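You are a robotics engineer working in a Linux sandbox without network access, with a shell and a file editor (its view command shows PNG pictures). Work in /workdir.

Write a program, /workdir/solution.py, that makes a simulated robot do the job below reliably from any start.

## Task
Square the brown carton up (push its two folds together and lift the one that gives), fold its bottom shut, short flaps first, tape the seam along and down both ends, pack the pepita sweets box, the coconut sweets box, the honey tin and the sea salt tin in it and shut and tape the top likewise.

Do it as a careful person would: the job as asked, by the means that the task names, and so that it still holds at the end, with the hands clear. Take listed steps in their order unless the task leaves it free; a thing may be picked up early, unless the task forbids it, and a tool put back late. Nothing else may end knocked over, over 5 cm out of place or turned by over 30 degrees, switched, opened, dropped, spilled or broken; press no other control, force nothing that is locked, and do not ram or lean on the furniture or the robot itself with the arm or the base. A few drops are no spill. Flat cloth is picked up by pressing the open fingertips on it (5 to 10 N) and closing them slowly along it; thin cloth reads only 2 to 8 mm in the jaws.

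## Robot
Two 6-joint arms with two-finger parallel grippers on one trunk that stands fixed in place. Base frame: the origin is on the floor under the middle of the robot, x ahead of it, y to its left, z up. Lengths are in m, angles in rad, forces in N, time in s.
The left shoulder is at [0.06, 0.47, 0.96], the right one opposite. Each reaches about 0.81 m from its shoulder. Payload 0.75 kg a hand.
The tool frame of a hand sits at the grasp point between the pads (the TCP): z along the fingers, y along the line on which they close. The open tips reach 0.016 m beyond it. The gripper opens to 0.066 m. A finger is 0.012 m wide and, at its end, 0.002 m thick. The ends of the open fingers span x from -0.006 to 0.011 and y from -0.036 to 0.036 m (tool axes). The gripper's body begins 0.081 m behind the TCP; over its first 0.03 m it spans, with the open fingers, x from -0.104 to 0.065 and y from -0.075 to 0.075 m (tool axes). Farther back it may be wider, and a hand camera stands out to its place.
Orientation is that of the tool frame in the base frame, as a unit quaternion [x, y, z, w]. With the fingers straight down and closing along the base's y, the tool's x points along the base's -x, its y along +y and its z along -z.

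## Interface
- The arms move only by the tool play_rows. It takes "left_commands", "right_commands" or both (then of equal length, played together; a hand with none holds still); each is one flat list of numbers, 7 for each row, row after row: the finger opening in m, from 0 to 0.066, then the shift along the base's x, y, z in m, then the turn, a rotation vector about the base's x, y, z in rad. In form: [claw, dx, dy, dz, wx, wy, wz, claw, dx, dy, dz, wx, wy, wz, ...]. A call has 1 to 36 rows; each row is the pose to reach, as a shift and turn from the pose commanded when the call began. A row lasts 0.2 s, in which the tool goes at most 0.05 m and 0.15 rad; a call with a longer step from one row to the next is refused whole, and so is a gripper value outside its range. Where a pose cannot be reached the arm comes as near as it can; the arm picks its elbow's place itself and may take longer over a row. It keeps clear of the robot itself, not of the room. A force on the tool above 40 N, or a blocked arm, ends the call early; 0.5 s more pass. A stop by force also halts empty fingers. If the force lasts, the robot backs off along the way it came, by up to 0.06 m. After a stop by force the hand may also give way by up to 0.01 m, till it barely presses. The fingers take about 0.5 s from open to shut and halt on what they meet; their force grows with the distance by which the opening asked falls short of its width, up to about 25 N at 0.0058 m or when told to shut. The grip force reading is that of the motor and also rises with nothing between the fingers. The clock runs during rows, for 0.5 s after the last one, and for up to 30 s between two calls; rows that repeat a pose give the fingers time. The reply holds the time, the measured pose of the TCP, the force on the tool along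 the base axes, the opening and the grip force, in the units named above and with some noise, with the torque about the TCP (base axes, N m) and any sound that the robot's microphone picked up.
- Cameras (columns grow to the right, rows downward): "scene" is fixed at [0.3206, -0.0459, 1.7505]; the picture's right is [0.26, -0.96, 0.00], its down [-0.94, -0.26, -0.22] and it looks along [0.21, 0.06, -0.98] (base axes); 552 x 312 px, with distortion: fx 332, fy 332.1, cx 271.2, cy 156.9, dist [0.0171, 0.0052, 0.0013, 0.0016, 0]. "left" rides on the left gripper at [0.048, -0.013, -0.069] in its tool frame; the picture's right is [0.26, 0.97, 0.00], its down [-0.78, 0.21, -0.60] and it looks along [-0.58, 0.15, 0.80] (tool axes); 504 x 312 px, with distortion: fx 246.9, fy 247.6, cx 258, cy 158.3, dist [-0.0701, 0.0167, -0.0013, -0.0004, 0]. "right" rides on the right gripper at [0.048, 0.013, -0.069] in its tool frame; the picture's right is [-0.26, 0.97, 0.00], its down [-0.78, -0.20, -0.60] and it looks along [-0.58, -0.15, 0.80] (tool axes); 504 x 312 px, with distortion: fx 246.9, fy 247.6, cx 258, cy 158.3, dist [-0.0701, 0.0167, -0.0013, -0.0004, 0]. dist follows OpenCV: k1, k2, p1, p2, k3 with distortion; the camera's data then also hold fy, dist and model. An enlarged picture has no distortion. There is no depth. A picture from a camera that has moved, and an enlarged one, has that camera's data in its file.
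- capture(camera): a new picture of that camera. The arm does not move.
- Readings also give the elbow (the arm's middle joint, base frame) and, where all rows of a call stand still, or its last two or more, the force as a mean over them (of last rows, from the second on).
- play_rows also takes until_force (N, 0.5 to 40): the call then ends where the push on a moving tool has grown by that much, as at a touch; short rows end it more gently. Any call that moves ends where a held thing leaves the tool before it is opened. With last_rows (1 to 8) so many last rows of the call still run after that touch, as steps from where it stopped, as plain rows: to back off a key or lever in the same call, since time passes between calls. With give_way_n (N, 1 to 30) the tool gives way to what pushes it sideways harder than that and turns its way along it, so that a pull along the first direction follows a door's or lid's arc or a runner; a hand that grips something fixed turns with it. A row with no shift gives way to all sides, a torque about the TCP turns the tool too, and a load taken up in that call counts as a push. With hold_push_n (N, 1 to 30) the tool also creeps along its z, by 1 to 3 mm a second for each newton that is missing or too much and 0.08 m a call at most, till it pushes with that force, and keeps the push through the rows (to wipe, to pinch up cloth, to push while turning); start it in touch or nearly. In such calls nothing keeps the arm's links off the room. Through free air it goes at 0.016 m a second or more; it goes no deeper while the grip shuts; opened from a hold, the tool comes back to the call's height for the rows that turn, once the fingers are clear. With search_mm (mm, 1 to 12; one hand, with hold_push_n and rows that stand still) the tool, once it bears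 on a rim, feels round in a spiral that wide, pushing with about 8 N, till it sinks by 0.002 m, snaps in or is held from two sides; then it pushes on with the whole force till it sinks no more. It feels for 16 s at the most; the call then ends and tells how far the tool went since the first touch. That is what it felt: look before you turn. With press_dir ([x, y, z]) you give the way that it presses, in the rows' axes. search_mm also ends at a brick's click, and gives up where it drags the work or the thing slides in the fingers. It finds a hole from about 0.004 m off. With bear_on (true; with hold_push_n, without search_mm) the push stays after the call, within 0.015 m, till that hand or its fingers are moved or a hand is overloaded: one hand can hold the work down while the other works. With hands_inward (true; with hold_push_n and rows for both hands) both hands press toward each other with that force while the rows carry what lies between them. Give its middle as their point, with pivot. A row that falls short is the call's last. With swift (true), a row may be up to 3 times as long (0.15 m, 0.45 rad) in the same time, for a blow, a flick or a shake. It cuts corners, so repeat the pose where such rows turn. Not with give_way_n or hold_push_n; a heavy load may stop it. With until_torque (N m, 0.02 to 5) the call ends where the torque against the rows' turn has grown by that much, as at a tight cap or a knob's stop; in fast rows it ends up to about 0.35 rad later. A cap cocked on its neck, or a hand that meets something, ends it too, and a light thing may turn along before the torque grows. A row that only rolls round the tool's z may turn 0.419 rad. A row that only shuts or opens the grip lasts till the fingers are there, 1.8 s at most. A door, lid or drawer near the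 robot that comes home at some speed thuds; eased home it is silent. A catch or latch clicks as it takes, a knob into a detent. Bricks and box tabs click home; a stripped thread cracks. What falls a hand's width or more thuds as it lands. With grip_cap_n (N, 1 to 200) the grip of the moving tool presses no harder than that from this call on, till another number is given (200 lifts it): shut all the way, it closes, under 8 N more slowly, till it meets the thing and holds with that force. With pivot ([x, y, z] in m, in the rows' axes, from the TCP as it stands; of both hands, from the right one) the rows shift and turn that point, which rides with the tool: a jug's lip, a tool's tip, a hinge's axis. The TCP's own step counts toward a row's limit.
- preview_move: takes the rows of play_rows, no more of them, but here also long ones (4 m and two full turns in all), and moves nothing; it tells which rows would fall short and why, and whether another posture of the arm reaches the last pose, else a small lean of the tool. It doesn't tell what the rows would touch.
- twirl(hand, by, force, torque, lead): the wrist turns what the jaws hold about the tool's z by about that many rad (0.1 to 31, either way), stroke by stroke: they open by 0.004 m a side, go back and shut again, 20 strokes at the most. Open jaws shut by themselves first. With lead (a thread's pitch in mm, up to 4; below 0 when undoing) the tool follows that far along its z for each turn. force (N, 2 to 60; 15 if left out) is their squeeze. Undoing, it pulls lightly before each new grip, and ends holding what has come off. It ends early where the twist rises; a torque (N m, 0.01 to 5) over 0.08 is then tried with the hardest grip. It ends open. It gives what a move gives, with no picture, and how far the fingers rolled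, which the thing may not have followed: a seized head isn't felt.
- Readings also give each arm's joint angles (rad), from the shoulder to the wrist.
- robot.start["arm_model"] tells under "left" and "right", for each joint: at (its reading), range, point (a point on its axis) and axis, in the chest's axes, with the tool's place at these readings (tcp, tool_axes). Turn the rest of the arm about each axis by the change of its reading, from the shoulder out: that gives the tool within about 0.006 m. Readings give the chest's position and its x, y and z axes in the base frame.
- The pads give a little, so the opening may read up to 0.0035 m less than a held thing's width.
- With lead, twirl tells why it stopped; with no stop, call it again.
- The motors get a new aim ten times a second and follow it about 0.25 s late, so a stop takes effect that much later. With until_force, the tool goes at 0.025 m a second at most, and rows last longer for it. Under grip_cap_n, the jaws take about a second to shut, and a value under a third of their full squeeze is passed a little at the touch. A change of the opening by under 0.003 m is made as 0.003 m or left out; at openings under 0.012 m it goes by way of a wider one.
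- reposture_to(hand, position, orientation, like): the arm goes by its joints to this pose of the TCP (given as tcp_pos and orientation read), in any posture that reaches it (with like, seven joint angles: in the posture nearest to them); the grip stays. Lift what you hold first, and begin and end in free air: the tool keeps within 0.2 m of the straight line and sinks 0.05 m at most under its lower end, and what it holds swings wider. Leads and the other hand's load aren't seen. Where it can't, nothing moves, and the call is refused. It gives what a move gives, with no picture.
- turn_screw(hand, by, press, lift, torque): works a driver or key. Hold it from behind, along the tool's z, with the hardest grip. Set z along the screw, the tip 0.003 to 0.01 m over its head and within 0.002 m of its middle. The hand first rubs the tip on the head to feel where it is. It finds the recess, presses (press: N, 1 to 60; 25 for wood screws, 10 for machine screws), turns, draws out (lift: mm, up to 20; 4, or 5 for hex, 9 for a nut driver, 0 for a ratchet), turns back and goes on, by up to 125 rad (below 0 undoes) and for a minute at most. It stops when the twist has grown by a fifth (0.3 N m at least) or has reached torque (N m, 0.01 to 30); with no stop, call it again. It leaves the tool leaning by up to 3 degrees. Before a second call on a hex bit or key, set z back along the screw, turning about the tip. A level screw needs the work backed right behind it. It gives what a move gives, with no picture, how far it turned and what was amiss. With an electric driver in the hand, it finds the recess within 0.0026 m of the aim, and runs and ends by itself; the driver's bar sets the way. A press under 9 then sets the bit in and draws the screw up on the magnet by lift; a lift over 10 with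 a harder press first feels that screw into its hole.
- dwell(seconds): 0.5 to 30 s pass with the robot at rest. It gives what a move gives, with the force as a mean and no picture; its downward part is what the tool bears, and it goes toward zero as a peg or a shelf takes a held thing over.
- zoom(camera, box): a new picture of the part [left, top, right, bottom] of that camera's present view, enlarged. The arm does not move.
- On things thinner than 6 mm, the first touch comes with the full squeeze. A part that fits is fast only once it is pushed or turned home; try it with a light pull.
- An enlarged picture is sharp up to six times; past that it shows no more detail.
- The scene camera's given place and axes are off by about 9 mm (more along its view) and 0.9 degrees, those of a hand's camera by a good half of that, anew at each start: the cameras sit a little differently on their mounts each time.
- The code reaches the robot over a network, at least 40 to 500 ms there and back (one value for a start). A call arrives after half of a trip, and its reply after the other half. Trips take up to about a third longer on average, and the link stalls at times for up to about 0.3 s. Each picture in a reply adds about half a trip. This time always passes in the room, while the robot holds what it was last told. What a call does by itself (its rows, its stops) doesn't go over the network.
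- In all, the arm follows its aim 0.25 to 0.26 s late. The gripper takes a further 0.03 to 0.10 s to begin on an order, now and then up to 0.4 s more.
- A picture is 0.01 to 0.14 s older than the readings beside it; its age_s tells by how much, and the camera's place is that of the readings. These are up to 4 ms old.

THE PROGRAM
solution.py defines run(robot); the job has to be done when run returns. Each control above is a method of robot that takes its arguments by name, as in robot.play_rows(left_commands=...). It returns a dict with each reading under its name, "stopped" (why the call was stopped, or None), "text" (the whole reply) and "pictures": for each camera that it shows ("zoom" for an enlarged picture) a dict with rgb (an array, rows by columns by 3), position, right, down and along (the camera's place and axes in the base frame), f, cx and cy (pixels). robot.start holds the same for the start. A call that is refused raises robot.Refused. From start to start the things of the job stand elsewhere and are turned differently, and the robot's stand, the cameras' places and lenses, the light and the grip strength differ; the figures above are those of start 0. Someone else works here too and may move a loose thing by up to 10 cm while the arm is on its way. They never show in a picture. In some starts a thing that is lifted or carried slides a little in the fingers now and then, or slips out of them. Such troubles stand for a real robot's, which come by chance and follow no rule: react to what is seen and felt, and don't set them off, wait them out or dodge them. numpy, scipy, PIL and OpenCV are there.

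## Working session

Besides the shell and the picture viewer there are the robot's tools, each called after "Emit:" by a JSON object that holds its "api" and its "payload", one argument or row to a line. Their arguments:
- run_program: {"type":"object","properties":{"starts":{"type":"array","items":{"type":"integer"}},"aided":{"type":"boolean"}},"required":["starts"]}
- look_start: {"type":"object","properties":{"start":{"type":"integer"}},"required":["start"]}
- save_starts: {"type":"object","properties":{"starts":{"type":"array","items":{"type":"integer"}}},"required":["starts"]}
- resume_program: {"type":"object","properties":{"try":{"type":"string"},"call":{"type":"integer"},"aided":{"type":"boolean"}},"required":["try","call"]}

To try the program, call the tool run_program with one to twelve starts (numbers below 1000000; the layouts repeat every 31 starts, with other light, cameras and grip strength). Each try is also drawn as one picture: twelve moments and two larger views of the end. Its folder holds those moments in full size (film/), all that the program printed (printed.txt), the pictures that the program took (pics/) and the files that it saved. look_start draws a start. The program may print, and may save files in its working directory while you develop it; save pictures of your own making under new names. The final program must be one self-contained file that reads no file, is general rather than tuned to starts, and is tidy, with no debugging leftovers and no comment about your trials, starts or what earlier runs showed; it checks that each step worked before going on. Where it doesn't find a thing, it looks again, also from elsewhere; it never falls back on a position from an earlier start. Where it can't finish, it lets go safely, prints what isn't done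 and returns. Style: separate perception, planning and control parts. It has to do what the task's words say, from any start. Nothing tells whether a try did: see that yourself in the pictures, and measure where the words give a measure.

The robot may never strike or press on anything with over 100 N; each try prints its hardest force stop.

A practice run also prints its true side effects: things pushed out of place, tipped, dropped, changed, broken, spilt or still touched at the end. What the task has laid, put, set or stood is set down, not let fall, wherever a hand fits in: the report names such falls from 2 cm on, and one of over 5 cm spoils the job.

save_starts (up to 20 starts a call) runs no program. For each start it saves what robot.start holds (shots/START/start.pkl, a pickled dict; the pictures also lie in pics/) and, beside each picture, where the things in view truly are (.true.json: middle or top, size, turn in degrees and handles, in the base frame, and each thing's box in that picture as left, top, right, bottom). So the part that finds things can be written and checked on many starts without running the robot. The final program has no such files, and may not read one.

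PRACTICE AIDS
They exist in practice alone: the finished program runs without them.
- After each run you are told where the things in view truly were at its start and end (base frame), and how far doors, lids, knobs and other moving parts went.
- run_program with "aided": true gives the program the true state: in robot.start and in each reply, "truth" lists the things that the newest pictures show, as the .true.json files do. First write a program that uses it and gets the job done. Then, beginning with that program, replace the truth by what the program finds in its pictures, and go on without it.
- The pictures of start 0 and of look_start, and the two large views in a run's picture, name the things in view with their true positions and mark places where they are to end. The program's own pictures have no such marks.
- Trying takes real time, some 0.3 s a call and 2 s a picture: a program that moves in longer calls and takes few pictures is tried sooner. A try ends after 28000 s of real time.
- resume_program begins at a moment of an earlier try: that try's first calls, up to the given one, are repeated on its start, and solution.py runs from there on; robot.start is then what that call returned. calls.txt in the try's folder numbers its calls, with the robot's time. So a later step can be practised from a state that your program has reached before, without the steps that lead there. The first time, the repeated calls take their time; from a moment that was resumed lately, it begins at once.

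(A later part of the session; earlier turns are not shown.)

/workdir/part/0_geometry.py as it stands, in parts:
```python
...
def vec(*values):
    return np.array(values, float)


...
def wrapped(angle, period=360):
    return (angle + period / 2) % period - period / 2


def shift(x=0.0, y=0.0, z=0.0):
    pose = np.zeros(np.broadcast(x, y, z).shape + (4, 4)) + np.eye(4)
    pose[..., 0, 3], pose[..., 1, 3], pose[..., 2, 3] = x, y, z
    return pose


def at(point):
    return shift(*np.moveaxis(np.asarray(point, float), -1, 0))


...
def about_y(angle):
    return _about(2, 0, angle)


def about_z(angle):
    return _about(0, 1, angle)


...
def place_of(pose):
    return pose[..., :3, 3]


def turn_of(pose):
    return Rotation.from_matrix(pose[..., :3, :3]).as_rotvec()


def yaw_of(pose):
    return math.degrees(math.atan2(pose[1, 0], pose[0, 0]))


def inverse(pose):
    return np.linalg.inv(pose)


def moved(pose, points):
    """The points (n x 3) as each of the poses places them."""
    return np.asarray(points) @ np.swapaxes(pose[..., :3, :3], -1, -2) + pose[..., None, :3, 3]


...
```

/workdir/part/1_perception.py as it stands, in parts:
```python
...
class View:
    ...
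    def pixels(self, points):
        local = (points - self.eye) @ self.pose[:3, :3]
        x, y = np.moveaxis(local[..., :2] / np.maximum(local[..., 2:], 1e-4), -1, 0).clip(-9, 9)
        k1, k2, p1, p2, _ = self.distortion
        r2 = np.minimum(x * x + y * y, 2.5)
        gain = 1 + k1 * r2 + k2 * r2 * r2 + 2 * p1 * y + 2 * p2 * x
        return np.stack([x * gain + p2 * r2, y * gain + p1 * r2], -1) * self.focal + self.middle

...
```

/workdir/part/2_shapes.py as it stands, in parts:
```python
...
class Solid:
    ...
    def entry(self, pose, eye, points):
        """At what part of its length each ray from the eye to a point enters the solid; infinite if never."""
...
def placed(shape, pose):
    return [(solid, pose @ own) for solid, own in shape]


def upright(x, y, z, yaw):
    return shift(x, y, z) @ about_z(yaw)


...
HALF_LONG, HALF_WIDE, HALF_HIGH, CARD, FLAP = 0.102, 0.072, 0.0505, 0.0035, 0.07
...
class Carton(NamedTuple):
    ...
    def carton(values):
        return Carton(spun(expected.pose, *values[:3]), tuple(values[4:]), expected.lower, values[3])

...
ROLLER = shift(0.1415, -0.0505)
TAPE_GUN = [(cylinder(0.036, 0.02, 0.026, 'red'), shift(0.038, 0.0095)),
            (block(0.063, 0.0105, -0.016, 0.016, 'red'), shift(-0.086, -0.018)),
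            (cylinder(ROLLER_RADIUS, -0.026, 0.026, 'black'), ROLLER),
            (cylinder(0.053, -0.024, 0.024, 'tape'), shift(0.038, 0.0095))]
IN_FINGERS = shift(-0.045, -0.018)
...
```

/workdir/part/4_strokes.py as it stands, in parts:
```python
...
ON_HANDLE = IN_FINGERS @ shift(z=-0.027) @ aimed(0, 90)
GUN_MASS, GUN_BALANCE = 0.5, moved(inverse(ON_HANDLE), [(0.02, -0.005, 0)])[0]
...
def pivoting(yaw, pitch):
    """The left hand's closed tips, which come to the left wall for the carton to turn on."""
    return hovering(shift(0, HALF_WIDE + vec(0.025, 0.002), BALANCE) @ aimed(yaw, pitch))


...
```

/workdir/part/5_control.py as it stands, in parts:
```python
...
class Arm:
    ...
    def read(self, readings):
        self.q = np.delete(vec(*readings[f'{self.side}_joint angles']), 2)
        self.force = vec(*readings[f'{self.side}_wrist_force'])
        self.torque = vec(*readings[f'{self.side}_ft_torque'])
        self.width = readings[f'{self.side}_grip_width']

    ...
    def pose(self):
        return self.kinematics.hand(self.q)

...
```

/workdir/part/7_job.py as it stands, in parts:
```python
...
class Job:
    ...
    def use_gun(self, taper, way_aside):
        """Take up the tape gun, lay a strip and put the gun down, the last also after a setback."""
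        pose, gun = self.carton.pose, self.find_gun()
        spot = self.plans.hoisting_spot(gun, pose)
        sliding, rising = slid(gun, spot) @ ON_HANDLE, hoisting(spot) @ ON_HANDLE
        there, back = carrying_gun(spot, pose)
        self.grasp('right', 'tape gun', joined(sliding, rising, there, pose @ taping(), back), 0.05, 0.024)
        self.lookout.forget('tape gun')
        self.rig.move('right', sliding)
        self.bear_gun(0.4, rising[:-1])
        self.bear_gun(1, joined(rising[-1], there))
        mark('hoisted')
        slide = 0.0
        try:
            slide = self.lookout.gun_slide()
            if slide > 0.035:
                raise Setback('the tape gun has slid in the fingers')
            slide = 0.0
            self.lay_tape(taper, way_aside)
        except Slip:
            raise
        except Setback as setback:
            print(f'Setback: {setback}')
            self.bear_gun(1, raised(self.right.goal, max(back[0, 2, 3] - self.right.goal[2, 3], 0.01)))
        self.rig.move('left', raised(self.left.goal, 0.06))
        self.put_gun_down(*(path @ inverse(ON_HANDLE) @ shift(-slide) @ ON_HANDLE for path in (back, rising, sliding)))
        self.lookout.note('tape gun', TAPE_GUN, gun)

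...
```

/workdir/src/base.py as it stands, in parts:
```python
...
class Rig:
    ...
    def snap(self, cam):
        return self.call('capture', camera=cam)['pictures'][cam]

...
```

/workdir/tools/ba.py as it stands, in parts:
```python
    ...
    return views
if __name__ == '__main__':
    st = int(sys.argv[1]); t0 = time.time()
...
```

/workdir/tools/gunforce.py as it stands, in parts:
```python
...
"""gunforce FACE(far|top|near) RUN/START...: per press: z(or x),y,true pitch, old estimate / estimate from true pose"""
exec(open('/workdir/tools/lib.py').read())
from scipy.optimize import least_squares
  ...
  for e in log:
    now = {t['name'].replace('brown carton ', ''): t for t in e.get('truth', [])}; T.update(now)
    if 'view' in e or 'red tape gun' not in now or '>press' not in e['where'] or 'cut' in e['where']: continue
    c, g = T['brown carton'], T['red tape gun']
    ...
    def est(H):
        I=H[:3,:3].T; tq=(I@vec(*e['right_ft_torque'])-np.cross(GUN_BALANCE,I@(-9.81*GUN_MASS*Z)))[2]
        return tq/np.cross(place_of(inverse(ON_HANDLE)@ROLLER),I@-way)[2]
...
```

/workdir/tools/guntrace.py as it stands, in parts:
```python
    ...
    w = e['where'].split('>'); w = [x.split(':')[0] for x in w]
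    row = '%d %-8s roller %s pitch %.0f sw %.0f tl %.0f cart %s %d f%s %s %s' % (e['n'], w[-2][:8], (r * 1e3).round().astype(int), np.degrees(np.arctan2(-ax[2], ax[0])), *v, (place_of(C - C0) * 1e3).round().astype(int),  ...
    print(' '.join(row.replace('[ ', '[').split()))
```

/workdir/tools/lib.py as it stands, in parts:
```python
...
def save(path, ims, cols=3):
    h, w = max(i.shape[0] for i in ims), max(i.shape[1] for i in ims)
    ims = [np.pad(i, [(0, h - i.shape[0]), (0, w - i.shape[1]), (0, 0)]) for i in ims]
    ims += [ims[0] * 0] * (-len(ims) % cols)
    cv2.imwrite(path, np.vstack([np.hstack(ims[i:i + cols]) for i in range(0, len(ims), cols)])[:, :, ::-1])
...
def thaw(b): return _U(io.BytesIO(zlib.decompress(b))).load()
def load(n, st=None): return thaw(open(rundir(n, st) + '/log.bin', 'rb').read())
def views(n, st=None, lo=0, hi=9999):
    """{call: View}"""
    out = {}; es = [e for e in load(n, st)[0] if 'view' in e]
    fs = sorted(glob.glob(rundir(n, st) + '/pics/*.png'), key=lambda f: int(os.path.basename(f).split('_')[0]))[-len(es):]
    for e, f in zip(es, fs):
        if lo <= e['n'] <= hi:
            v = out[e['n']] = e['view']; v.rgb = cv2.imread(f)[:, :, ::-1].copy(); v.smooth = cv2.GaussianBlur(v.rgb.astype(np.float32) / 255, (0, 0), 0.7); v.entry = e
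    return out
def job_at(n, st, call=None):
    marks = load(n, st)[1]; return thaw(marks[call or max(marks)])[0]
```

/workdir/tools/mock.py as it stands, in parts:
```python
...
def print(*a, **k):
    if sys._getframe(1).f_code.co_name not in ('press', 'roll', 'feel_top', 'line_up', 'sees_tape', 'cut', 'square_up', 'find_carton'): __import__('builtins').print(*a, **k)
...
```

```bash
cd /workdir; cat > tools/nearwall.py <<'E'
#!/usr/bin/env python3
"""nearwall RUN/START...: the roller round the near corner, relative to the near wall and the top"""
exec(open('/workdir/tools/lib.py').read())
from scipy.optimize import least_squares
def track(log):
    T = {}; out = []
    for e in log:
        now = {t['name'].replace('brown carton ', ''): t for t in e.get('truth', [])}; T.update(now)
        if 'view' in e or 'red tape gun' not in now or 'lay_tape' not in e['where']: continue
        c, g = T['brown carton'], T['red tape gun']; lw = T['left wall']['now']
        C = upright(*c['centre'], c['yaw']); s = 1 if abs(c['yaw']) > 90 else -1
        C = upright(*place_of(C @ shift(x=.072 * math.cos(math.radians(lw)) * SK, y=.072 * s)), wrapped(c['yaw'], 180))
        goal, hand, push, o = e['arms']['right']; G0 = hand @ inverse(ON_HANDLE)
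        def G(v): return at(vec(*g['centre']) - place_of(G0)) @ G0 @ about_y(v[0]) @ about_z(v[1])
        v = least_squares(lambda v: moved(G(v), [(-.0935, -.018, 0)])[0] - g['handles'][0], [0, 0]).x
        r = (place_of(inverse(C) @ G(v) @ ROLLER) - HALF_HIGH * Z) * 1e3
        ax = (inverse(C) @ G(v))[:3, 0]
        out.append(dict(n=e['n'], r=r, sw=v[0], tl=v[1], pitch=np.degrees(np.arctan2(-ax[2], ax[0])), push=C[:3, :3].T @ push, heard=e.get('heard') or '', e=e, C=C, G=G(v), hand=hand))
    return out
SK = -1
if __name__ == '__main__':
  for a in sys.argv[1:]:
    tr = track(load(*map(int, a.split('/')))[0]); i = 0
    while i < len(tr) - 1:
        if tr[i]['push'][2] < -3 and tr[i]['r'][0] < -65 and not tr[i + 1]['push'].any():
            j = i + 1
            while j < len(tr) and tr[j]['push'][0] < 3 and j < i + 14: j += 1
            k = j
            while k < len(tr) and tr[k]['push'][0] > 3 and tr[k]['pitch'] < 48: k += 1
            on = [t['r'][0] for t in tr[j:k] if t['r'][2] < -8]
            print(a, tr[i]['n'], 'last %.0f' % tr[i]['r'][0], 'wall %.0f' % np.median(on) if on else 'wall ?', 'air z%.0f p%.0f' % (tr[j - 1]['r'][2], tr[j - 1]['pitch']), 'S' * any('snap' in t['heard'] for t in tr[i:j]), '|',
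                  ' '.join('%.0f%s' % (t['r'][2], t['heard'].replace('rip', 'r').replace('snap', 'S').replace(', ', '')) for t in tr[j:k]), '| y', *np.round([t['r'][1] for t in tr[j:k]][::3]).astype(int))
            i = k
        i += 1
E
python3 tools/nearwall.py 78/1 78/14 78/18 78/3 79/14 79/18 79/9 81/1 82/10 82/4 82/6 82/8 83/10 83/11 83/13 83/15 84/9 84/10 84/16 | cut -c1-190
```

```text
78/1 528 last -86 wall -116 air z-7 p35  | -11 -35 -35 -36 -35 | y -23 -28
78/14 432 last -87 wall -123 air z-8 p34  | -22Sr -21 -22r -41 -45r -59 | y -19 -16
78/14 560 last -75 wall ? air z19 p36  |  | y
78/14 718 last -105 wall -125 air z-6 p34  | -10 -11 -13r -14 -31 -36r -50r -50 | y -11 -11 -8
78/18 348 last -99 wall -123 air z-7 p34  | -12 -13 -13 -13 -11 -35r -36 -37 -51 -52 | y -14 -14 -13 -14
78/18 492 last -99 wall -124 air z3 p32  | 2 1r 0 0 -34 -37 | y -3 -5
78/18 644 last -141 wall ? air z-59 p82  |  | y
78/3 378 last -71 wall ? air z13 p41  |  | y
78/3 397 last -106 wall -126 air z-6 p33  | -6 -7 -7 -31 -31 | y -21 -22
78/3 525 last -106 wall -124 air z-6 p34  | -6 -7 -7 -25 -29 | y -16 -18
78/3 1076 last -93 wall -112 air z-2 p33  | -9r -9 -31r -31 -31 -46r | y -7 -6
79/14 380 last -85 wall -123 air z-7 p35  | -20r -18 -14r -14 -36r -39r -40 -57 | y 0 5 8
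79/14 929 last -76 wall -110 air z-3 p34  | -15r -15 -13 -36 -38r -53 -56Sr | y -8 -6 -6
79/18 348 last -83 wall -124 air z-5 p35  | -22 -10 -10 -13r -39r -58 -57 | y -15 -11 -13
79/18 846 last -77 wall -111 air z-5 p34  | -22r -17 -13r -44 -43r -59Sr -58 | y -14 -11 -9
79/9 508 last -84 wall -123 air z-8 p35  | -21 -14 -12 -13r -15 -15 -44r -47r -62 -62 | y -14 -5 -6 -5
79/9 1060 last -68 wall -112 air z-7 p34  | -23 -21 -17 -15 -13 -43r -45r -60 -62Sr | y -2 4 5
81/1 436 last -92 wall -124 air z-10 p36  | -14r -12 -9 -9 -35r -37 -37 -51r | y 2 -1 2
82/10 362 last -78 wall -122 air z-13 p37  | -19 -17 -15 -16 -16 -44r -46r -61 -62 | y 0 8 8
82/4 363 last -77 wall -123 air z-14 p35  | -25 -23 -22r -24 -50r -52 -67 -69 | y -3 1 3
82/4 913 last -74 wall -110 air z-6 p35  | -15 -12 -11 -15 -14r -16 -42r -44 -59 -60Sr | y -4 -6 -4 -6
82/6 346 last -91 wall -124 air z-5 p34  | -15r -15 -14 -37r -40r -55 -56 -57 | y -7 -12 -14
82/6 883 last -84 wall -114 air z-4 p36  | -8r -8 -7 -6 -29 -32r -31 -32 -49r | y -3 -3 -3
82/8 364 last -80 wall -123 air z-13 p34  | -27 -22 -22 -21 -20 -22 -51 -53 | y 6 10 13
82/8 936 last -74 wall -111 air z-11 p35  | -21r -17 -15 -13 -13 -19 -47r -65 -64Sr | y -8 -1 1
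83/10 372 last -78 wall -120 air z-12 p37  | -19 -21 -16 -16 -18 -18r -48 -50 | y 0 7 6
83/10 951 last -76 wall -115 air z-10 p36  | -16 -18 -15 -15 -13 -40Sr -44 -59 -61Sr -62 | y 3 4 6 5
83/11 350 last -82 wall -122 air z-9 p34  | -23r -18 -16r -45 -47r -65 | y -17 -12
83/11 935 last -76 wall -112 air z-7 p35  | -18 -15 -12 -14r -43 -43r -58 -58Sr | y -10 -12 -12
83/13 368 last -84 wall -123 air z-12 p37  | -15 -17 -14 -11r -39r -56 -59 | y 6 -6 -3
83/13 931 last -85 wall -112 air z-5 p35  | -17 -17 -14 -14 -12r -36 -39 | y -6 -9 -6
83/15 346 last -90 wall -125 air z-9 p34  | -14r -15 -15 -16 -36r -40r -42 -57 | y 0 -5 -4
84/9 425 last -87 wall -122 air z-7 p25  | -26 -16 -14 -14 -14r -15 -28r -31 -32 -48 -50r -59 -63 | y -10 -1 -1 0 2
84/10 363 last -86 wall -124 air z-10 p26  | -28 -20Sr -20 -20 -20 -33 -34 -36 -36 -51 -52 | y 5 11 12 12
84/10 538 last -74 wall -124 air z-19 p28  | -31 -23 -22 -21 -32 -31 -33 -33 -37Sr -38 -51 -52 | y 4 11 11 11
84/10 715 last -82 wall -124 air z-10 p27  | -27 -25Sr -21 -25 -34 -35 -36 -50 -50r -51 -53 -66 -67 | y -2 6 7 9 10
84/10 856 last -84 wall -124 air z-15 p28  | -25 -23 -23 -19 -21 -22 -35r -37 -49 -51r -51 -51 -67 -66 | y 2 8 11 10 12
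84/10 1007 last -80 wall -124 air z-11 p27  | -29 -19Sr -20 -21 -21 -23 -37 -37 -47 -50 -53 | y 7 18 14 15
84/16 347 last -101 wall -123 air z-6 p25  | -12r -8 -3 1r 14 20 | y 3 4
84/16 466 last -89 wall -124 air z-8 p26  | -12r -13 -26r -27 -41r -41 -55 -55 | y 12 2 4
84/16 1005 last -87 wall ? air z3 p33  | 5 5 5 4 6 12 | y 7 2
84/16 1126 last -80 wall ? air z2 p23  | 6r 13 24 37S 50 61 | y 9 2
84/16 1240 last -87 wall -112 air z-4 p25  | -5r -5 -17 -18 -31 -31 | y -4 -22
```

```bash
cd /workdir; cat > /tmp/a.py <<'E'
__name__='x'; exec(open('tools/nearwall.py').read())
for a in '79/14 79/18 79/9 81/1 82/10 82/4 82/6 82/8 83/10 83/11 83/13 83/15 84/9 84/10 84/16'.split():
    log,marks=load(*map(int,a.split('/'))); tr=track(log); i=0
    while i < len(tr) - 1:
        if tr[i]['push'][2] < -3 and tr[i]['r'][0] < -65 and not tr[i + 1]['push'].any():
            F=thaw(marks[max(m for m in marks if m<=tr[i]['n'])])[0].carton.pose
            R=lambda t: (place_of(inverse(F)@t['G']@ROLLER)-HALF_HIGH*Z)*1e3
            j = i + 1
            while j < len(tr) and tr[j]['push'][0] < 3 and j < i + 14: j += 1
            k = j
            while k < len(tr) and tr[k]['push'][0] > 3 and tr[k]['pitch'] < 48: k += 1
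            on=[R(t)[0] for t in tr[j:k] if t['r'][2]<-8]
            t=tr[i]; goal,hand=t['e']['arms']['right'][:2]
            slide=place_of(inverse(hand@inverse(ON_HANDLE)@IN_FINGERS)@t['G']@IN_FINGERS)*1e3
            print(a,t['n'],'top',R(t).round(),'wall %.0f'%np.median(on or [0]),'lag',(F[:3,:3].T@place_of(hand-goal)*1e3).round(),'tl %.0f sw %.0f'%(t['tl'],t['sw']),'slide',slide.round(),'| air', R(tr[j-2]).round(), R(tr[j-1]).round(), 'tl %.1f'%tr[j-1]['tl'])
            i=k
        i+=1
E
python3 /tmp/a.py | sed 's/\. / /g; s/\.\]/]/g; s/  */ /g' | cut -c1-170
```

```text
79/14 380 top [-83 -2 12] wall -121 lag [ 4 -2 4] tl 1 sw 4 slide [ 3 -3 1] | air [-122 -1 -10] [-123 9 -9] tl -0.5
79/14 929 top [-86 -1 8] wall -120 lag [ 3 -0 3] tl 1 sw 7 slide [ 5 -3 3] | air [-121 0 -12] [-120 9 -8] tl -0.5
79/18 348 top [-84 0 13] wall -124 lag [ 1 -1 4] tl 2 sw 5 slide [ 3 -3 1] | air [-126 4 -11] [-126 5 -6] tl -2.0
79/18 846 top [-89 -4 11] wall -123 lag [2 0 4] tl 2 sw 6 slide [ 2 -4 2] | air [-124 1 -8] [-123 -0 -8] tl -2.0
79/9 508 top [-81 -3 15] wall -120 lag [2 0 2] tl 4 sw 5 slide [ 4 -1 6] | air [-122 0 -12] [-121 1 -8] tl -1.2
79/9 1060 top [-75 -8 12] wall -119 lag [ 3 -0 3] tl 4 sw 9 slide [ 9 -1 6] | air [-119 -5 -14] [-118 -0 -9] tl -1.5
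81/1 436 top [-83 2 11] wall -114 lag [ 3 -1 5] tl 1 sw -1 slide [5 2 5] | air [-121 6 -9] [-121 10 -12] tl -0.9
82/10 362 top [-73 -5 13] wall -116 lag [ 2 -2 2] tl 6 sw 4 slide [11 1 1] | air [-116 1 -13] [-121 3 -14] tl -2.7
82/4 363 top [-68 -0 15] wall -114 lag [2 0 3] tl 3 sw 4 slide [11 2 -2] | air [-115 5 -17] [-115 11 -14] tl -1.5
82/4 913 top [-76 3 12] wall -112 lag [ 2 -0 2] tl 3 sw 5 slide [ 9 3 -0] | air [-114 8 -9] [-114 11 -8] tl -0.7
82/6 346 top [-86 -3 13] wall -119 lag [ 1 -1 3] tl 1 sw 4 slide [ 2 -1 4] | air [-122 3 -6] [-120 -3 -5] tl 0.4
82/6 883 top [-88 -2 12] wall -118 lag [2 0 3] tl 1 sw 4 slide [ 1 -1 4] | air [-120 1 -5] [-124 0 -6] tl 0.4
82/8 364 top [-75 -6 17] wall -118 lag [ 1 -0 3] tl 7 sw 3 slide [ 4 -2 3] | air [-119 -7 -10] [-118 1 -10] tl -0.9
82/8 936 top [-81 -1 14] wall -117 lag [-0 0 1] tl 7 sw 5 slide [6 0 2] | air [-117 3 -7] [-122 4 -10] tl -1.2
83/10 372 top [-75 -6 14] wall -117 lag [-1 -1 2] tl 4 sw 6 slide [11 -0 1] | air [-116 -3 -9] [-119 -0 -13] tl -2.1
83/10 951 top [-78 -6 11] wall -117 lag [2 1 2] tl 3 sw 7 slide [10 -1 2] | air [-117 -2 -5] [-116 -2 -13] tl -1.8
83/11 350 top [-77 -2 18] wall -117 lag [ 1 -1 4] tl 3 sw 4 slide [4 1 1] | air [-118 2 -7] [-118 5 -6] tl -0.7
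83/11 935 top [-78 2 14] wall -115 lag [ 1 -1 3] tl 3 sw 5 slide [7 2 1] | air [-115 8 -6] [-115 7 -6] tl -0.9
83/13 368 top [-81 -7 15] wall -121 lag [ 1 -1 4] tl 2 sw 4 slide [ 2 -2 2] | air [-121 -2 -6] [-125 6 -10] tl -0.7
83/13 931 top [-94 0 13] wall -121 lag [-1 -1 1] tl 1 sw 5 slide [ 0 -2 2] | air [-121 3 -4] [-122 6 -6] tl -0.1
83/15 346 top [-86 -3 15] wall -119 lag [ 3 -1 5] tl 1 sw -0 slide [-2 -1 1] | air [-125 -2 -10] [-121 4 -7] tl 0.5
84/9 425 top [-84 -7 14] wall -119 lag [ 0 -1 3] tl 10 sw 5 slide [ 6 -1 2] | air [-119 -5 -8] [-124 1 -7] tl -1.0
84/10 363 top [-79 -8 13] wall -117 lag [-1 -2 2] tl 7 sw 4 slide [10 -0 1] | air [-116 -1 -6] [-117 1 -11] tl -1.7
84/10 538 top [-67 7 15] wall -117 lag [ 3 -1 4] tl 7 sw 10 slide [17 0 -0] | air [-116 11 -13] [-118 2 -20] tl -4.4
84/10 715 top [-77 -10 13] wall -119 lag [ 0 -1 2] tl 5 sw 1 slide [10 0 2] | air [-119 -4 -10] [-119 -2 -11] tl -2.3
84/10 856 top [-77 -5 14] wall -118 lag [1 1 5] tl 6 sw 6 slide [9 0 1] | air [-117 1 -14] [-117 -0 -15] tl -2.3
84/10 1007 top [-74 6 15] wall -119 lag [3 0 4] tl 6 sw 6 slide [10 -0 0] | air [-118 11 -11] [-118 6 -12] tl -2.9
84/16 347 top [-91 4 14] wall -112 lag [ 1 -0 5] tl 1 sw 1 slide [ 1 2 -3] | air [-121 6 -5] [-118 17 -5] tl -0.4
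84/16 466 top [-83 11 14] wall -115 lag [ 2 -1 4] tl 0 sw 3 slide [ 4 2 -3] | air [-116 16 -5] [-118 16 -7] tl -0.6
84/16 1005 top [-91 8 12] wall 0 lag [ 2 -0 4] tl 1 sw 2 slide [ 1 -0 -5] | air [-117 13 -5] [-116 12 1] tl -1.2
84/16 1126 top [-85 13 12] wall 0 lag [3 0 5] tl 1 sw 4 slide [ 5 1 -4] | air [-117 17 -3] [-115 16 -0] tl -1.2
84/16 1240 top [-92 8 12] wall -117 lag [ 2 -0 4] tl 1 sw 2 slide [ 1 1 -5] | air [-120 10 -9] [-122 11 -6] tl -0.6
```

```bash
cd /workdir; cat > tools/gundetail.py <<'E'
#!/usr/bin/env python3
"""gundetail RUN/START LO HI"""
__name__='x'; exec(open('/workdir/tools/nearwall.py').read())
log,marks=load(*map(int,sys.argv[1].split('/'))); lo,hi=map(int,sys.argv[2:4])
for t in track(log):
    if not lo<=t['n']<=hi: continue
    F=thaw(marks[max(m for m in marks if m<=t['n'])])[0].carton.pose; e=t['e']
    goal,hand=e['arms']['right'][:2]; R=lambda G:((place_of(inverse(F)@G@ROLLER)-HALF_HIGH*Z)*1e3).round().astype(int)
    into=hand[:3,:3].T; tq=(into@vec(*e['right_ft_torque'])-np.cross(GUN_BALANCE,into@(-9.81*GUN_MASS*Z)))
    rot=np.degrees(turn_of(inverse(goal)@hand))
    print(*' '.join(map(str,(t['n'],'true',R(t['G']),'rigid',R(hand@inverse(ON_HANDLE)),'goal',R(goal@inverse(ON_HANDLE)),'lag',(F[:3,:3].T@place_of(hand-goal)*1e3).round().astype(int),rot.round(1),'tl %.1f sw %.1f p%.0f'%(t['tl'],t['sw'],t['pitch']),'push',t['push'].round().astype(int)[::2],'f',(F[:3,:3].T@e['right_wrist_force']).round().astype(int),'tq %.2f'%tq[2],t['heard']))).replace('[ ','[').split())
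E
python3 tools/gundetail.py 84/16 346 358 | sed 's/\[ /[/g'; python3 tools/gundetail.py 84/16 471 478| sed 's/\[ /[/g';  python3 tools/gundetail.py 84/10 362 380| sed 's/\[ /[/g'
```

```text
346 true [-88 3 15] rigid [-94 -4 11] goal [-99 -4 4] lag [1 -1 4] [-0.6 0.3 -1.5] tl 1.6 sw 1.1 p45 push [0 -8] f [2 0 3] tq -0.88 rip
347 true [-91 4 14] rigid [-96 -4 11] goal [-101 -5 4] lag [1 0 5] [-0.8 0.2 -1.5] tl 1.0 sw 1.3 p46 push [0 -8] f [1 -1 4] tq -0.95
348 true [-93 5 17] rigid [-93 -2 19] goal [-92 -3 21] lag [0 1 -1] [0.2 0.1 0.4] tl -0.9 sw 1.2 p42 push [0 0] f [3 1 -5] tq -0.00
349 true [-124 6 18] rigid [-124 -1 20] goal [-122 -1 21] lag [-2 0 -1] [0.3 0. 0.3] tl -1.0 sw 1.3 p32 push [0 0] f [0 2 -5] tq 0.00
350 true [-126 6 -4] rigid [-126 -1 -2] goal [-124 0 0] lag [-1 0 -1] [0.4 0. 0.5] tl -0.9 sw 1.3 p25 push [0 0] f [0 0 -3] tq 0.00
351 true [-121 6 -5] rigid [-120 -1 -4] goal [-118 0 1] lag [-1 -1 -3] [0.4 -0. 0.7] tl -0.8 sw 1.4 p25 push [0 0] f [-1 -2 -4] tq -0.04
353 true [-118 17 -5] rigid [-118 10 -4] goal [-117 12 0] lag [-1 -1 -3] [0.2 -0.1 0.3] tl -0.4 sw 1.5 p25 push [0 0] f [-1 -2 -3] tq -0.05
354 true [-112 9 -11] rigid [-106 7 -4] goal [-109 12 0] lag [5 -2 -2] [0. -0.8 0.6] tl -3.0 sw -0.3 p28 push [5 0] f [-4 -2 -4] tq 0.27 rip
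355 true [-113 9 -8] rigid [-106 8 2] goal [-108 14 8] lag [5 -3 -3] [-0.1 -1.1 1.3] tl -3.7 sw -0.5 p27 push [5 0] f [-3 0 -6] tq 0.40
356 true [-113 9 -3] rigid [-104 12 9] goal [-105 16 13] lag [3 -2 0] [-0.2 -0.7 1.3] tl -4.2 sw -1.5 p26 push [5 0] f [-5 -2 -3] tq 0.43
357 true [-111 10 2] rigid [-102 15 16] goal [-101 15 16] lag [0 -1 1] [-0.3 0.1 0.3] tl -4.6 sw -2.4 p24 push [5 0] f [-4 0 0] tq 0.10 rip
358 true [-93 -3 15] rigid [-86 7 27] goal [-95 12 22] lag [10 -1 4] [-0.9 -1.3 -0.5] tl -3.8 sw -3.8 p18 push [5 0] f [1 1 -2] tq -0.33
472 true [-118 16 -7] rigid [-121 5 -5] goal [-120 6 0] lag [0 -1 -4] [0.4 -0.1 0.4] tl -0.6 sw 3.1 p26 push [0 0] f [0 -1 -4] tq -0.05
473 true [-115 16 -12] rigid [-116 4 -5] goal [-113 7 0] lag [-1 -2 -3] [0.3 -0.1 1. ] tl -1.9 sw 3.1 p27 push [5 0] f [-6 -2 -3] tq 0.50 rip
474 true [-115 15 -13] rigid [-116 5 -4] goal [-113 7 1] lag [0 -1 -1] [0.1 -0.2 1.4] tl -2.6 sw 2.6 p28 push [5 0] f [-4 0 -3] tq 0.64
475 true [-115 14 -25] rigid [-114 4 -16] goal [-113 7 -13] lag [1 -2 -1] [-0. -0.2 0.8] tl -2.7 sw 2.6 p30 push [5 0] f [-5 -1 -4] tq 0.38 rip
476 true [-116 7 -26] rigid [-112 4 -15] goal [-111 7 -10] lag [2 -2 -2] [-0.2 -0.5 1.3] tl -3.6 sw 0.5 p31 push [5 0] f [-5 -1 -3] tq 0.63
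477 true [-115 7 -40] rigid [-112 4 -29] goal [-111 8 -25] lag [1 -2 -2] [0.2 -0.4 0.8] tl -3.6 sw 0.4 p34 push [5 0] f [-5 -1 -2] tq 0.45 rip
478 true [-116 6 -41] rigid [-110 5 -28] goal [-109 9 -23] lag [2 -2 -2] [0.2 -0.5 1.3] tl -4.5 sw -0.2 p35 push [5 0] f [-5 -1 -3] tq 0.65
362 true [-77 -7 13] rigid [-104 -18 7] goal [-108 -18 3] lag [1 -2 2] [-0.4 0.4 -1.2] tl 7.2 sw 3.9 p41 push [0 -8] f [2 1 2] tq -0.94 rip
363 true [-79 -8 13] rigid [-104 -18 7] goal [-107 -18 3] lag [-1 -2 2] [-0.2 0.3 -1.4] tl 7.1 sw 3.9 p41 push [0 -8] f [-1 -1 3] tq -1.04
364 true [-81 -8 15] rigid [-86 -18 26] goal [-85 -17 29] lag [1 0 -1] [-0. -0.3 0.8] tl -1.2 sw 3.7 p40 push [0 0] f [1 2 -5] tq 0.02
365 true [-110 -8 17] rigid [-117 -16 26] goal [-118 -14 30] lag [2 0 -3] [0.2 -0.3 0.4] tl -1.3 sw 3.1 p29 push [0 0] f [1 1 -4] tq 0.00
366 true [-117 -5 -3] rigid [-124 -13 7] goal [-123 -14 11] lag [0 1 -3] [0.5 0. 0.6] tl -1.2 sw 3.3 p22 push [0 0] f [0 0 -4] tq 0.10
367 true [-116 -1 -6] rigid [-123 -12 4] goal [-117 -15 12] lag [-6 1 -6] [1.1 0.9 0.8] tl -1.5 sw 4.2 p23 push [0 0] f [-3 -1 -5] tq 0.18
369 true [-117 1 -11] rigid [-123 -9 0] goal [-119 -10 5] lag [-3 1 -4] [0.5 0.4 0.6] tl -1.7 sw 3.5 p26 push [0 0] f [-1 -2 -4] tq 0.05
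370 true [-117 5 -28] rigid [-110 -12 -1] goal [-112 -10 4] lag [4 -1 -3] [0. -0.5 0.8] tl -7.7 sw 6.2 p33 push [5 0] f [-4 0 -3] tq 0.44
371 true [-117 6 -21] rigid [-109 -12 9] goal [-115 -7 12] lag [9 -1 -1] [-0.2 -1.2 1.1] tl -8.4 sw 6.3 p33 push [5 0] f [-1 0 -6] tq 0.35 snap, rip
372 true [-116 8 -20] rigid [-107 -10 13] goal [-111 -5 19] lag [7 -2 -2] [0. -1. 1.4] tl -9.5 sw 6.1 p32 push [5 0] f [-4 -2 -2] tq 0.52
373 true [-117 11 -21] rigid [-106 -8 15] goal [-109 -4 21] lag [5 -1 -3] [0. -0.9 1.2] tl -10.7 sw 6.7 p31 push [5 0] f [-4 -2 -3] tq 0.56
374 true [-117 13 -21] rigid [-104 -8 17] goal [-107 -4 22] lag [6 -1 -1] [-0. -1. 1.1] tl -11.6 sw 7.4 p31 push [5 0] f [-3 0 -3] tq 0.58
375 true [-117 12 -33] rigid [-103 -7 6] goal [-107 -5 8] lag [5 -1 0] [-0.2 -0.5 0.7] tl -12.1 sw 6.9 p34 push [5 0] f [-4 -2 -3] tq 0.34
376 true [-117 12 -34] rigid [-101 -7 7] goal [-104 -5 10] lag [6 0 0] [-0.3 -0.6 1.3] tl -12.9 sw 6.9 p34 push [5 0] f [-5 0 -2] tq 0.59
377 true [-117 11 -36] rigid [-100 -9 6] goal [-103 -6 12] lag [5 -1 -2] [0.1 -0.8 1.4] tl -13.4 sw 7.1 p34 push [5 0] f [-4 1 -4] tq 0.54
378 true [-118 13 -37] rigid [-97 -10 11] goal [-101 -6 16] lag [6 -1 -2] [-0. -0.8 1.1] tl -15.3 sw 7.8 p35 push [5 0] f [-4 0 -2] tq 0.68
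379 true [-117 12 -52] rigid [-94 -10 -5] goal [-99 -5 -2] lag [6 -2 -2] [-0.1 -0.9 0.4] tl -15.2 sw 7.9 p38 push [5 0] f [-4 -2 -3] tq 0.34
380 true [-117 13 -53] rigid [-94 -9 -4] goal [-97 -4 2] lag [6 -3 -2] [-0.1 -0.7 1.6] tl -15.5 sw 7.7 p38 push [5 0] f [-5 -2 -4] tq 0.66
```

```bash
cd /workdir; cat > /tmp/a.py <<'E'
exec(open('tools/lib.py').read())
ims=[]
for n,st in ((84,10),(84,16),(84,9),(83,13)):
    V=views(n,st); ks=[k for k in V if 'gun_slide' in V[k].entry['where'] and V[k].camera=='right'][:1]
    for k in ks:
        v=V[k]; G=v.entry['arms']['right'][1]@inverse(ON_HANDLE); im=v.rgb.copy()
        for s,p in placed(TAPE_GUN,G):
            P=moved(p,s.edges[:,0]); P=P[(P-v.eye)@v.pose[:3,2]>0.02]
            for u,w in v.pixels(P): cv2.circle(im,(int(u),int(w)),1,(0,255,255),-1)
        ims+=[im]
    ks=[k for k in V if 'line_up' in V[k].entry['where']][-2:]
    ims+=[V[k].rgb for k in ks]
save('/tmp/v.png',ims,3)
E
python3 /tmp/a.py
```

```text
(no output)
```

View /tmp/v.png

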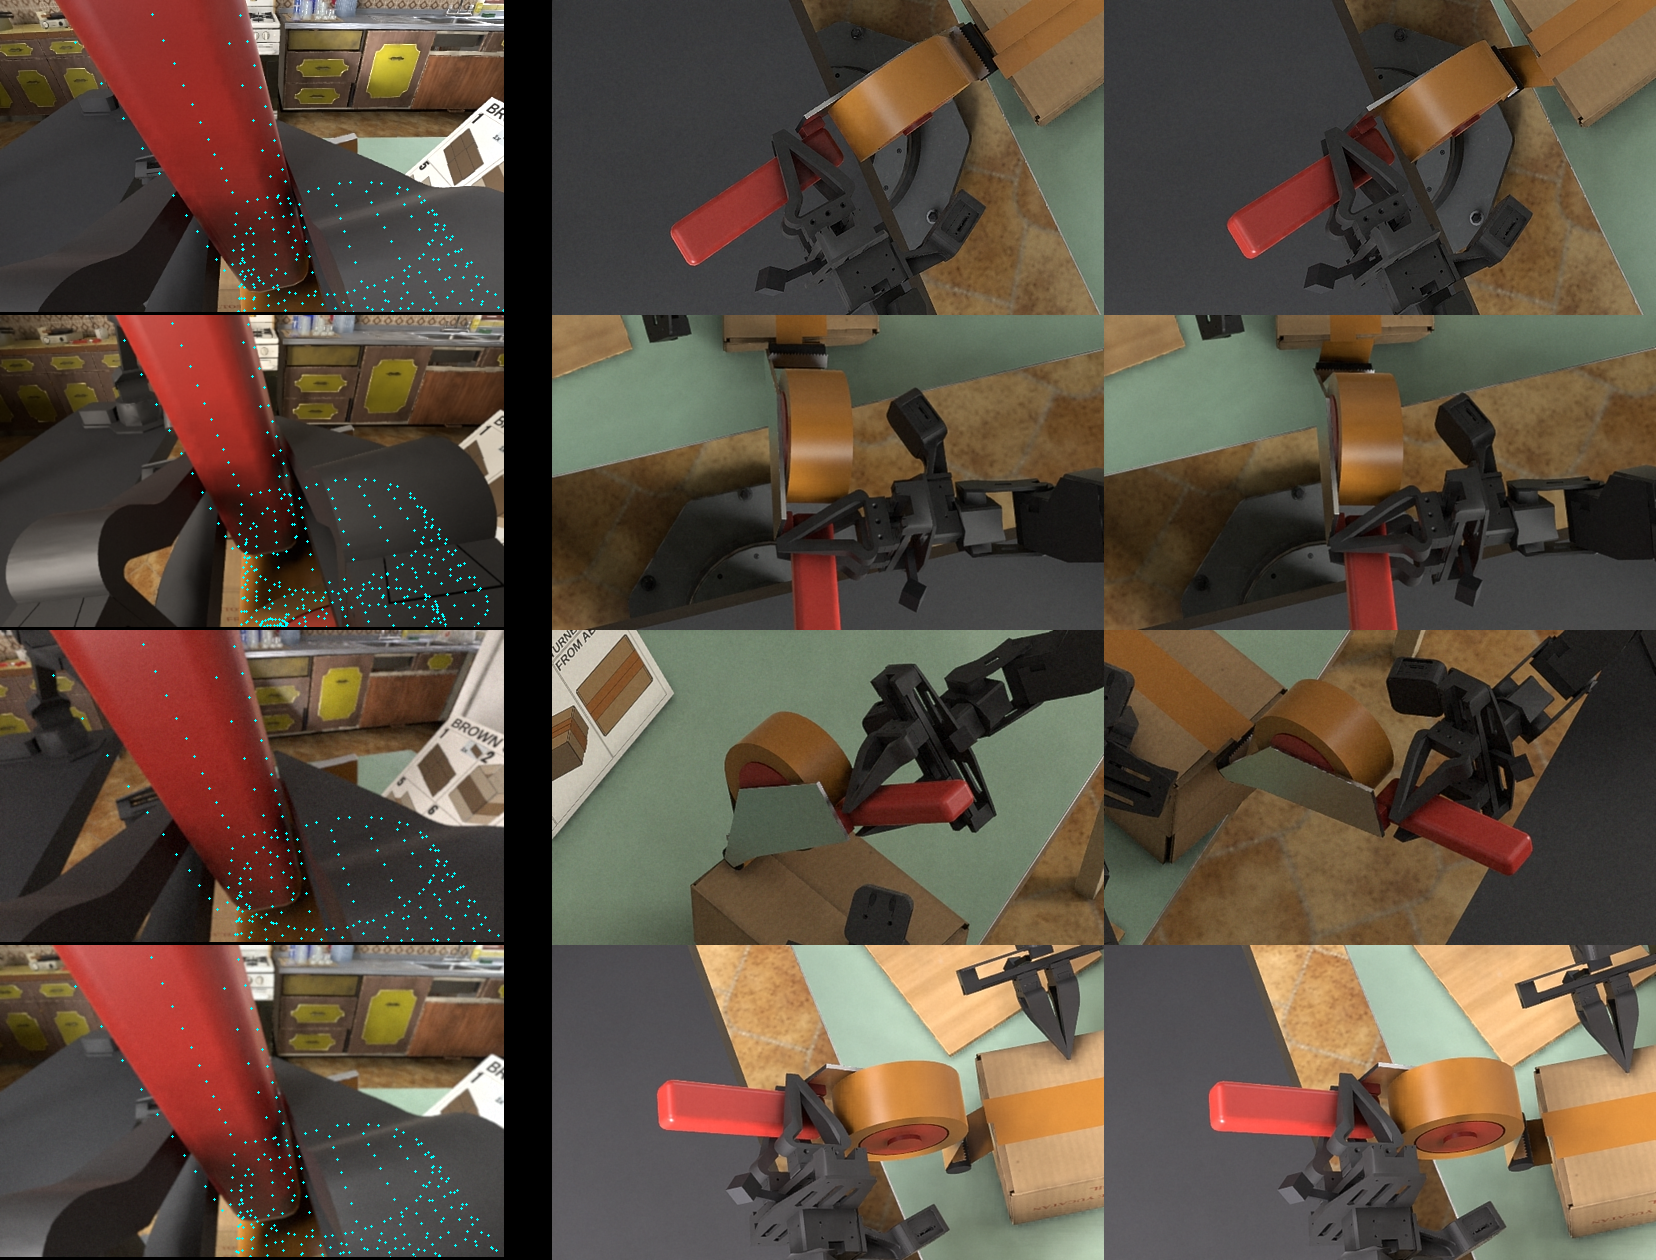

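```bash
cd /workdir; cat > /tmp/a.py <<'E'
__name__='x'; exec(open('tools/nearwall.py').read())
for a in '78/14 78/3 79/14 79/18 79/9 81/1 82/10 82/4 82/6 82/8 83/10 83/11 83/13 83/15 84/9 84/10 84/16'.split():
    log,marks=load(*map(int,a.split('/'))); tr=track(log); i=0
    while i < len(tr) - 1:
        if tr[i]['push'][2] < -3 and tr[i]['r'][0] < -65 and not tr[i + 1]['push'].any():
            car=thaw(marks[max(m for m in marks if m<=tr[i]['n'])])[0].carton
            j = i + 1
            while j < len(tr) and tr[j]['push'][0] < 3 and j < i + 14: j += 1
            k = j
            while k < len(tr) and tr[k]['push'][0] > 3 and tr[k]['pitch'] < 48: k += 1
            if k-j<3: i=k+1; continue
            T={}
            for e in log[:tr[i]['n']]: T.update({t['name']:t for t in e.get('truth',[])})
            lw=T['brown carton left wall']['now']; bottom=abs(T['brown carton']['yaw'])>90
            ang=lambda t: np.degrees(np.arcsin((inverse(t['C'])@t['G'])[0,2]))
            lean=lambda t: np.degrees(np.arcsin((inverse(t['C'])@t['G'])[2,2]))
            print(a,tr[i]['n'],'BT'[not bottom],'lw %.1f'%lw,'est sk %.1f dyaw %.1f'%(car.skew,wrapped(yaw_of(car.pose)-yaw_of(tr[i]['C']))),'| axis', ' '.join('%.1f'%ang(tr[m]) for m in (j-1,j,j+1,(j+k)//2,k-1)),'lean %.1f'%lean(tr[j]),'| y',' '.join('%.0f'%tr[m]['r'][1] for m in (j-1,j,j+1,(j+k)//2,k-1)),'| sw %.1f %.1f'%(tr[j-1]['sw'],tr[k-1]['sw']),'p%.0f'%tr[j-1]['pitch'])
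            i=k
        i+=1
E
python3 /tmp/a.py | cut -c1-170
```

```text
78/14 432 B lw 87.2 est sk 2.5 dyaw 0.4 | axis -3.1 -2.8 -3.4 -2.8 -2.1 lean 2.0 | y -19 -19 -19 -16 -15 | sw 3.9 5.5 p34
78/14 718 B lw 87.3 est sk 2.8 dyaw -0.6 | axis -2.4 -3.2 -2.6 -2.6 -2.1 lean 1.7 | y -9 -11 -10 -8 -7 | sw 4.7 5.4 p34
78/3 397 B lw 87.2 est sk 3.0 dyaw -0.5 | axis -5.2 -4.6 -5.1 -5.3 -4.9 lean 2.9 | y -22 -21 -22 -22 -20 | sw -1.4 -1.1 p33
78/3 525 B lw 87.4 est sk 2.7 dyaw -0.2 | axis -2.9 -3.5 -4.1 -4.7 -4.6 lean 2.7 | y -11 -16 -16 -16 -18 | sw 0.5 -1.5 p34
78/3 1076 T lw 87.4 est sk -2.6 dyaw -0.4 | axis -1.7 -1.3 -2.5 -1.9 -3.0 lean 0.9 | y -6 -7 -10 -6 -11 | sw 5.3 4.1 p33
79/14 380 B lw 87.3 est sk 2.4 dyaw -0.9 | axis 2.2 0.4 0.5 0.9 2.0 lean -0.9 | y 9 0 3 8 9 | sw 3.7 3.4 p35
79/14 929 T lw 87.3 est sk -3.0 dyaw 0.1 | axis 4.4 0.9 0.9 0.4 0.7 lean -0.4 | y 7 -8 -8 -6 -6 | sw 6.8 2.7 p34
79/18 348 B lw 87.3 est sk 3.2 dyaw 0.5 | axis 4.1 -0.1 -0.9 -0.7 -0.7 lean 0.4 | y 4 -15 -13 -11 -13 | sw 4.5 -0.1 p35
79/18 846 T lw 87.3 est sk -3.0 dyaw 0.8 | axis 3.6 0.7 0.2 0.4 0.9 lean 0.7 | y -1 -14 -12 -11 -9 | sw 6.3 3.5 p34
79/9 508 B lw 87.3 est sk 2.6 dyaw 0.3 | axis 3.9 -0.2 -0.7 1.0 1.1 lean 0.1 | y 5 -14 -11 -2 -5 | sw 5.1 2.7 p35
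79/9 1060 T lw 87.3 est sk -3.0 dyaw 0.2 | axis 3.9 2.4 2.0 3.0 4.1 lean -2.0 | y 5 -2 -1 5 5 | sw 8.8 9.6 p34
81/1 436 T lw 87.2 est sk 3.0 dyaw -0.5 | axis -0.5 -2.6 -2.7 -4.3 -3.2 lean 1.4 | y 11 2 3 -1 1 | sw -0.3 -3.6 p36
82/10 362 B lw 88.2 est sk 2.0 dyaw 0.2 | axis 2.5 1.2 1.1 2.8 2.9 lean -1.4 | y -1 -0 1 11 9 | sw 2.6 4.8 p37
82/4 363 B lw 87.2 est sk 2.7 dyaw -0.4 | axis 4.3 1.5 1.4 2.6 2.6 lean -1.3 | y 9 -3 -1 6 3 | sw 5.1 3.7 p35
82/4 913 T lw 87.2 est sk -3.1 dyaw -0.6 | axis 4.3 1.7 1.6 1.0 0.8 lean -1.9 | y 10 -4 -1 -3 -6 | sw 6.0 2.5 p35
82/6 346 B lw 87.2 est sk 2.9 dyaw -0.4 | axis 1.8 0.8 -1.4 -1.3 -1.7 lean -0.5 | y -0 -7 -14 -13 -17 | sw 4.0 -0.1 p34
82/6 883 T lw 88.4 est sk -1.1 dyaw -0.3 | axis 2.4 1.6 1.6 0.7 1.4 lean -1.2 | y 2 -3 -2 -3 -6 | sw 4.5 2.8 p36
82/8 364 B lw 87.2 est sk 3.0 dyaw 0.1 | axis 1.0 2.0 1.5 3.8 4.3 lean -1.6 | y -1 6 6 15 14 | sw 1.1 5.6 p34
82/8 936 T lw 87.3 est sk -3.2 dyaw 0.3 | axis 3.2 0.8 0.9 2.9 3.5 lean -1.0 | y 3 -8 -5 4 2 | sw 5.8 6.5 p35
83/10 372 B lw 88.9 est sk 1.1 dyaw -0.6 | axis 1.8 2.0 1.5 3.2 3.5 lean -2.0 | y -2 -0 -0 9 6 | sw 6.0 7.9 p37
83/10 951 T lw 88.8 est sk -0.9 dyaw -0.3 | axis 1.8 2.7 2.3 3.6 3.8 lean -2.1 | y -3 3 1 8 5 | sw 7.3 9.2 p36
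83/11 350 B lw 87.9 est sk 2.6 dyaw 0.1 | axis 3.6 -0.7 -1.1 -0.4 0.1 lean 0.7 | y 3 -17 -14 -12 -13 | sw 4.6 1.2 p34
83/11 935 T lw 87.9 est sk -1.9 dyaw -0.2 | axis 3.9 0.7 -0.5 -0.4 -0.2 lean -0.7 | y 5 -10 -11 -11 -12 | sw 6.1 1.8 p35
83/13 368 B lw 87.3 est sk 2.6 dyaw 0.3 | axis 3.8 3.1 2.6 0.0 1.0 lean -1.9 | y 7 6 4 -6 -3 | sw 4.5 1.4 p37
83/13 931 T lw 87.5 est sk -2.2 dyaw 0.5 | axis 4.1 1.5 1.7 0.2 0.3 lean -0.8 | y 6 -6 -6 -9 -6 | sw 4.5 0.8 p35
83/15 346 B lw 87.2 est sk 2.8 dyaw -1.0 | axis -1.1 -2.5 -3.3 -4.0 -3.8 lean 1.6 | y 6 -0 -1 -0 -5 | sw 0.0 -3.2 p34
84/9 425 B lw 87.6 est sk 2.5 dyaw 0.2 | axis 3.6 0.2 0.4 2.0 3.1 lean -0.2 | y 4 -10 -6 -1 2 | sw 4.6 5.0 p25
84/10 363 B lw 87.2 est sk 2.8 dyaw -0.9 | axis 1.9 3.4 2.8 4.0 4.7 lean -2.0 | y 1 5 6 12 13 | sw 3.5 7.7 p26
84/10 538 B lw 87.3 est sk 2.0 dyaw -1.1 | axis 1.9 1.8 1.6 2.8 4.1 lean -1.1 | y 2 4 6 11 14 | sw 9.9 12.5 p28
84/10 715 B lw 87.3 est sk 2.6 dyaw -0.4 | axis 1.5 1.9 1.8 3.2 4.0 lean -0.9 | y -3 -2 -0 7 10 | sw 1.3 5.8 p27
84/10 856 B lw 87.2 est sk 2.1 dyaw -1.1 | axis 1.4 2.1 1.9 3.9 4.6 lean -1.0 | y -0 2 4 9 13 | sw 4.6 8.0 p28
84/10 1007 B lw 87.2 est sk 2.3 dyaw -2.4 | axis 1.2 1.7 0.6 3.1 2.7 lean -1.9 | y 6 7 6 16 15 | sw 6.7 9.7 p27
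84/16 347 B lw 87.2 est sk 3.4 dyaw -0.8 | axis 0.5 -1.8 -2.3 -3.0 -7.6 lean 0.5 | y 12 3 4 4 -11 | sw 1.5 -3.5 p25
84/16 466 B lw 87.2 est sk 2.9 dyaw -2.0 | axis 0.9 -0.1 -0.8 -2.9 -4.0 lean -1.0 | y 10 12 11 3 0 | sw 3.1 -0.8 p26
84/16 1005 T lw 87.2 est sk -2.4 dyaw -1.1 | axis 0.7 1.2 1.3 1.7 -1.4 lean -1.5 | y 5 7 6 2 -5 | sw 2.4 2.1 p33
84/16 1126 T lw 87.2 est sk -2.3 dyaw -0.5 | axis 3.7 3.7 1.3 1.0 0.5 lean -1.5 | y 7 9 -1 2 2 | sw 4.5 3.7 p23
84/16 1240 T lw 87.2 est sk -2.7 dyaw -0.7 | axis 1.9 -0.6 -0.6 -6.0 -6.1 lean 0.1 | y 4 -4 -4 -22 -22 | sw 2.8 -5.6 p25
```

```bash
cd /workdir
cat > /tmp/a.py <<'E'
exec(open('tools/lib.py').read())
ims=[]
for n,st,lo,hi in ((84,17,347,410),(84,9,452,1060)):
    log=load(n,st)[0]
    for e in log[lo-3:hi]:
        for t in e.get('truth',[]):
            if 'gun' in t['name'] and (e['n']<lo+22 or e['n']>hi-8): print(st,e['n'],t['centre'],t['yaw'],t.get('tilt'),t.get('foot_top_z'),t['handles'],e.get('heard',''))
    print('hand at slip', place_of(log[lo]['arms']['right'][1]), job_at(n,st,None).lookout.table_front)
    V=views(n,st,lo,hi); ks=[k for k in V if 'find_gun' in V[k].entry['where']]; print(ks)
    ims+=[V[k].rgb for k in ks[:6]]
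save('/tmp/v.png',ims,3)
E
python3 /tmp/a.py | awk '{k=$3$4$5$6; if(k!=p)print; p=k}' | cut -c1-200
```

```text
17 344 [0.555, -0.103, 1.044] -2.0 90 [0.878, 1.21] [[0.504, -0.101, 1.124]] rip
17 345 [0.559, -0.102, 1.054] -2.0 90 [0.888, 1.219] [[0.504, -0.1, 1.132]] 
hand at slip [ 0.5048 -0.065   1.1045] 0.3200000000000002
[357, 358, 361, 362, 407, 408]
9 449 [0.342, -0.072, 1.094] -1.0 94 [0.926, 1.261] [[0.287, -0.067, 1.171]] 
9 450 [0.537, -0.582, 0.973] 0.0 96 [0.807, 1.139] [[0.498, -0.575, 1.059]] 
9 451 [0.618, -0.663, 0.869] 39.0 129 [0.721, 1.016] [[0.555, -0.694, 0.933]] 
9 452 [0.587, -0.525, 0.757] 69.0 175 [0.716, 0.799] [[0.537, -0.606, 0.751]] 
hand at slip [ 0.5674 -0.5366  0.8656] 0.43000000000000027
[460, 461, 464, 465, 468, 469, 863, 864, 867, 868, 871, 872, 1049, 1050, 1053, 1054, 1057, 1058]
```

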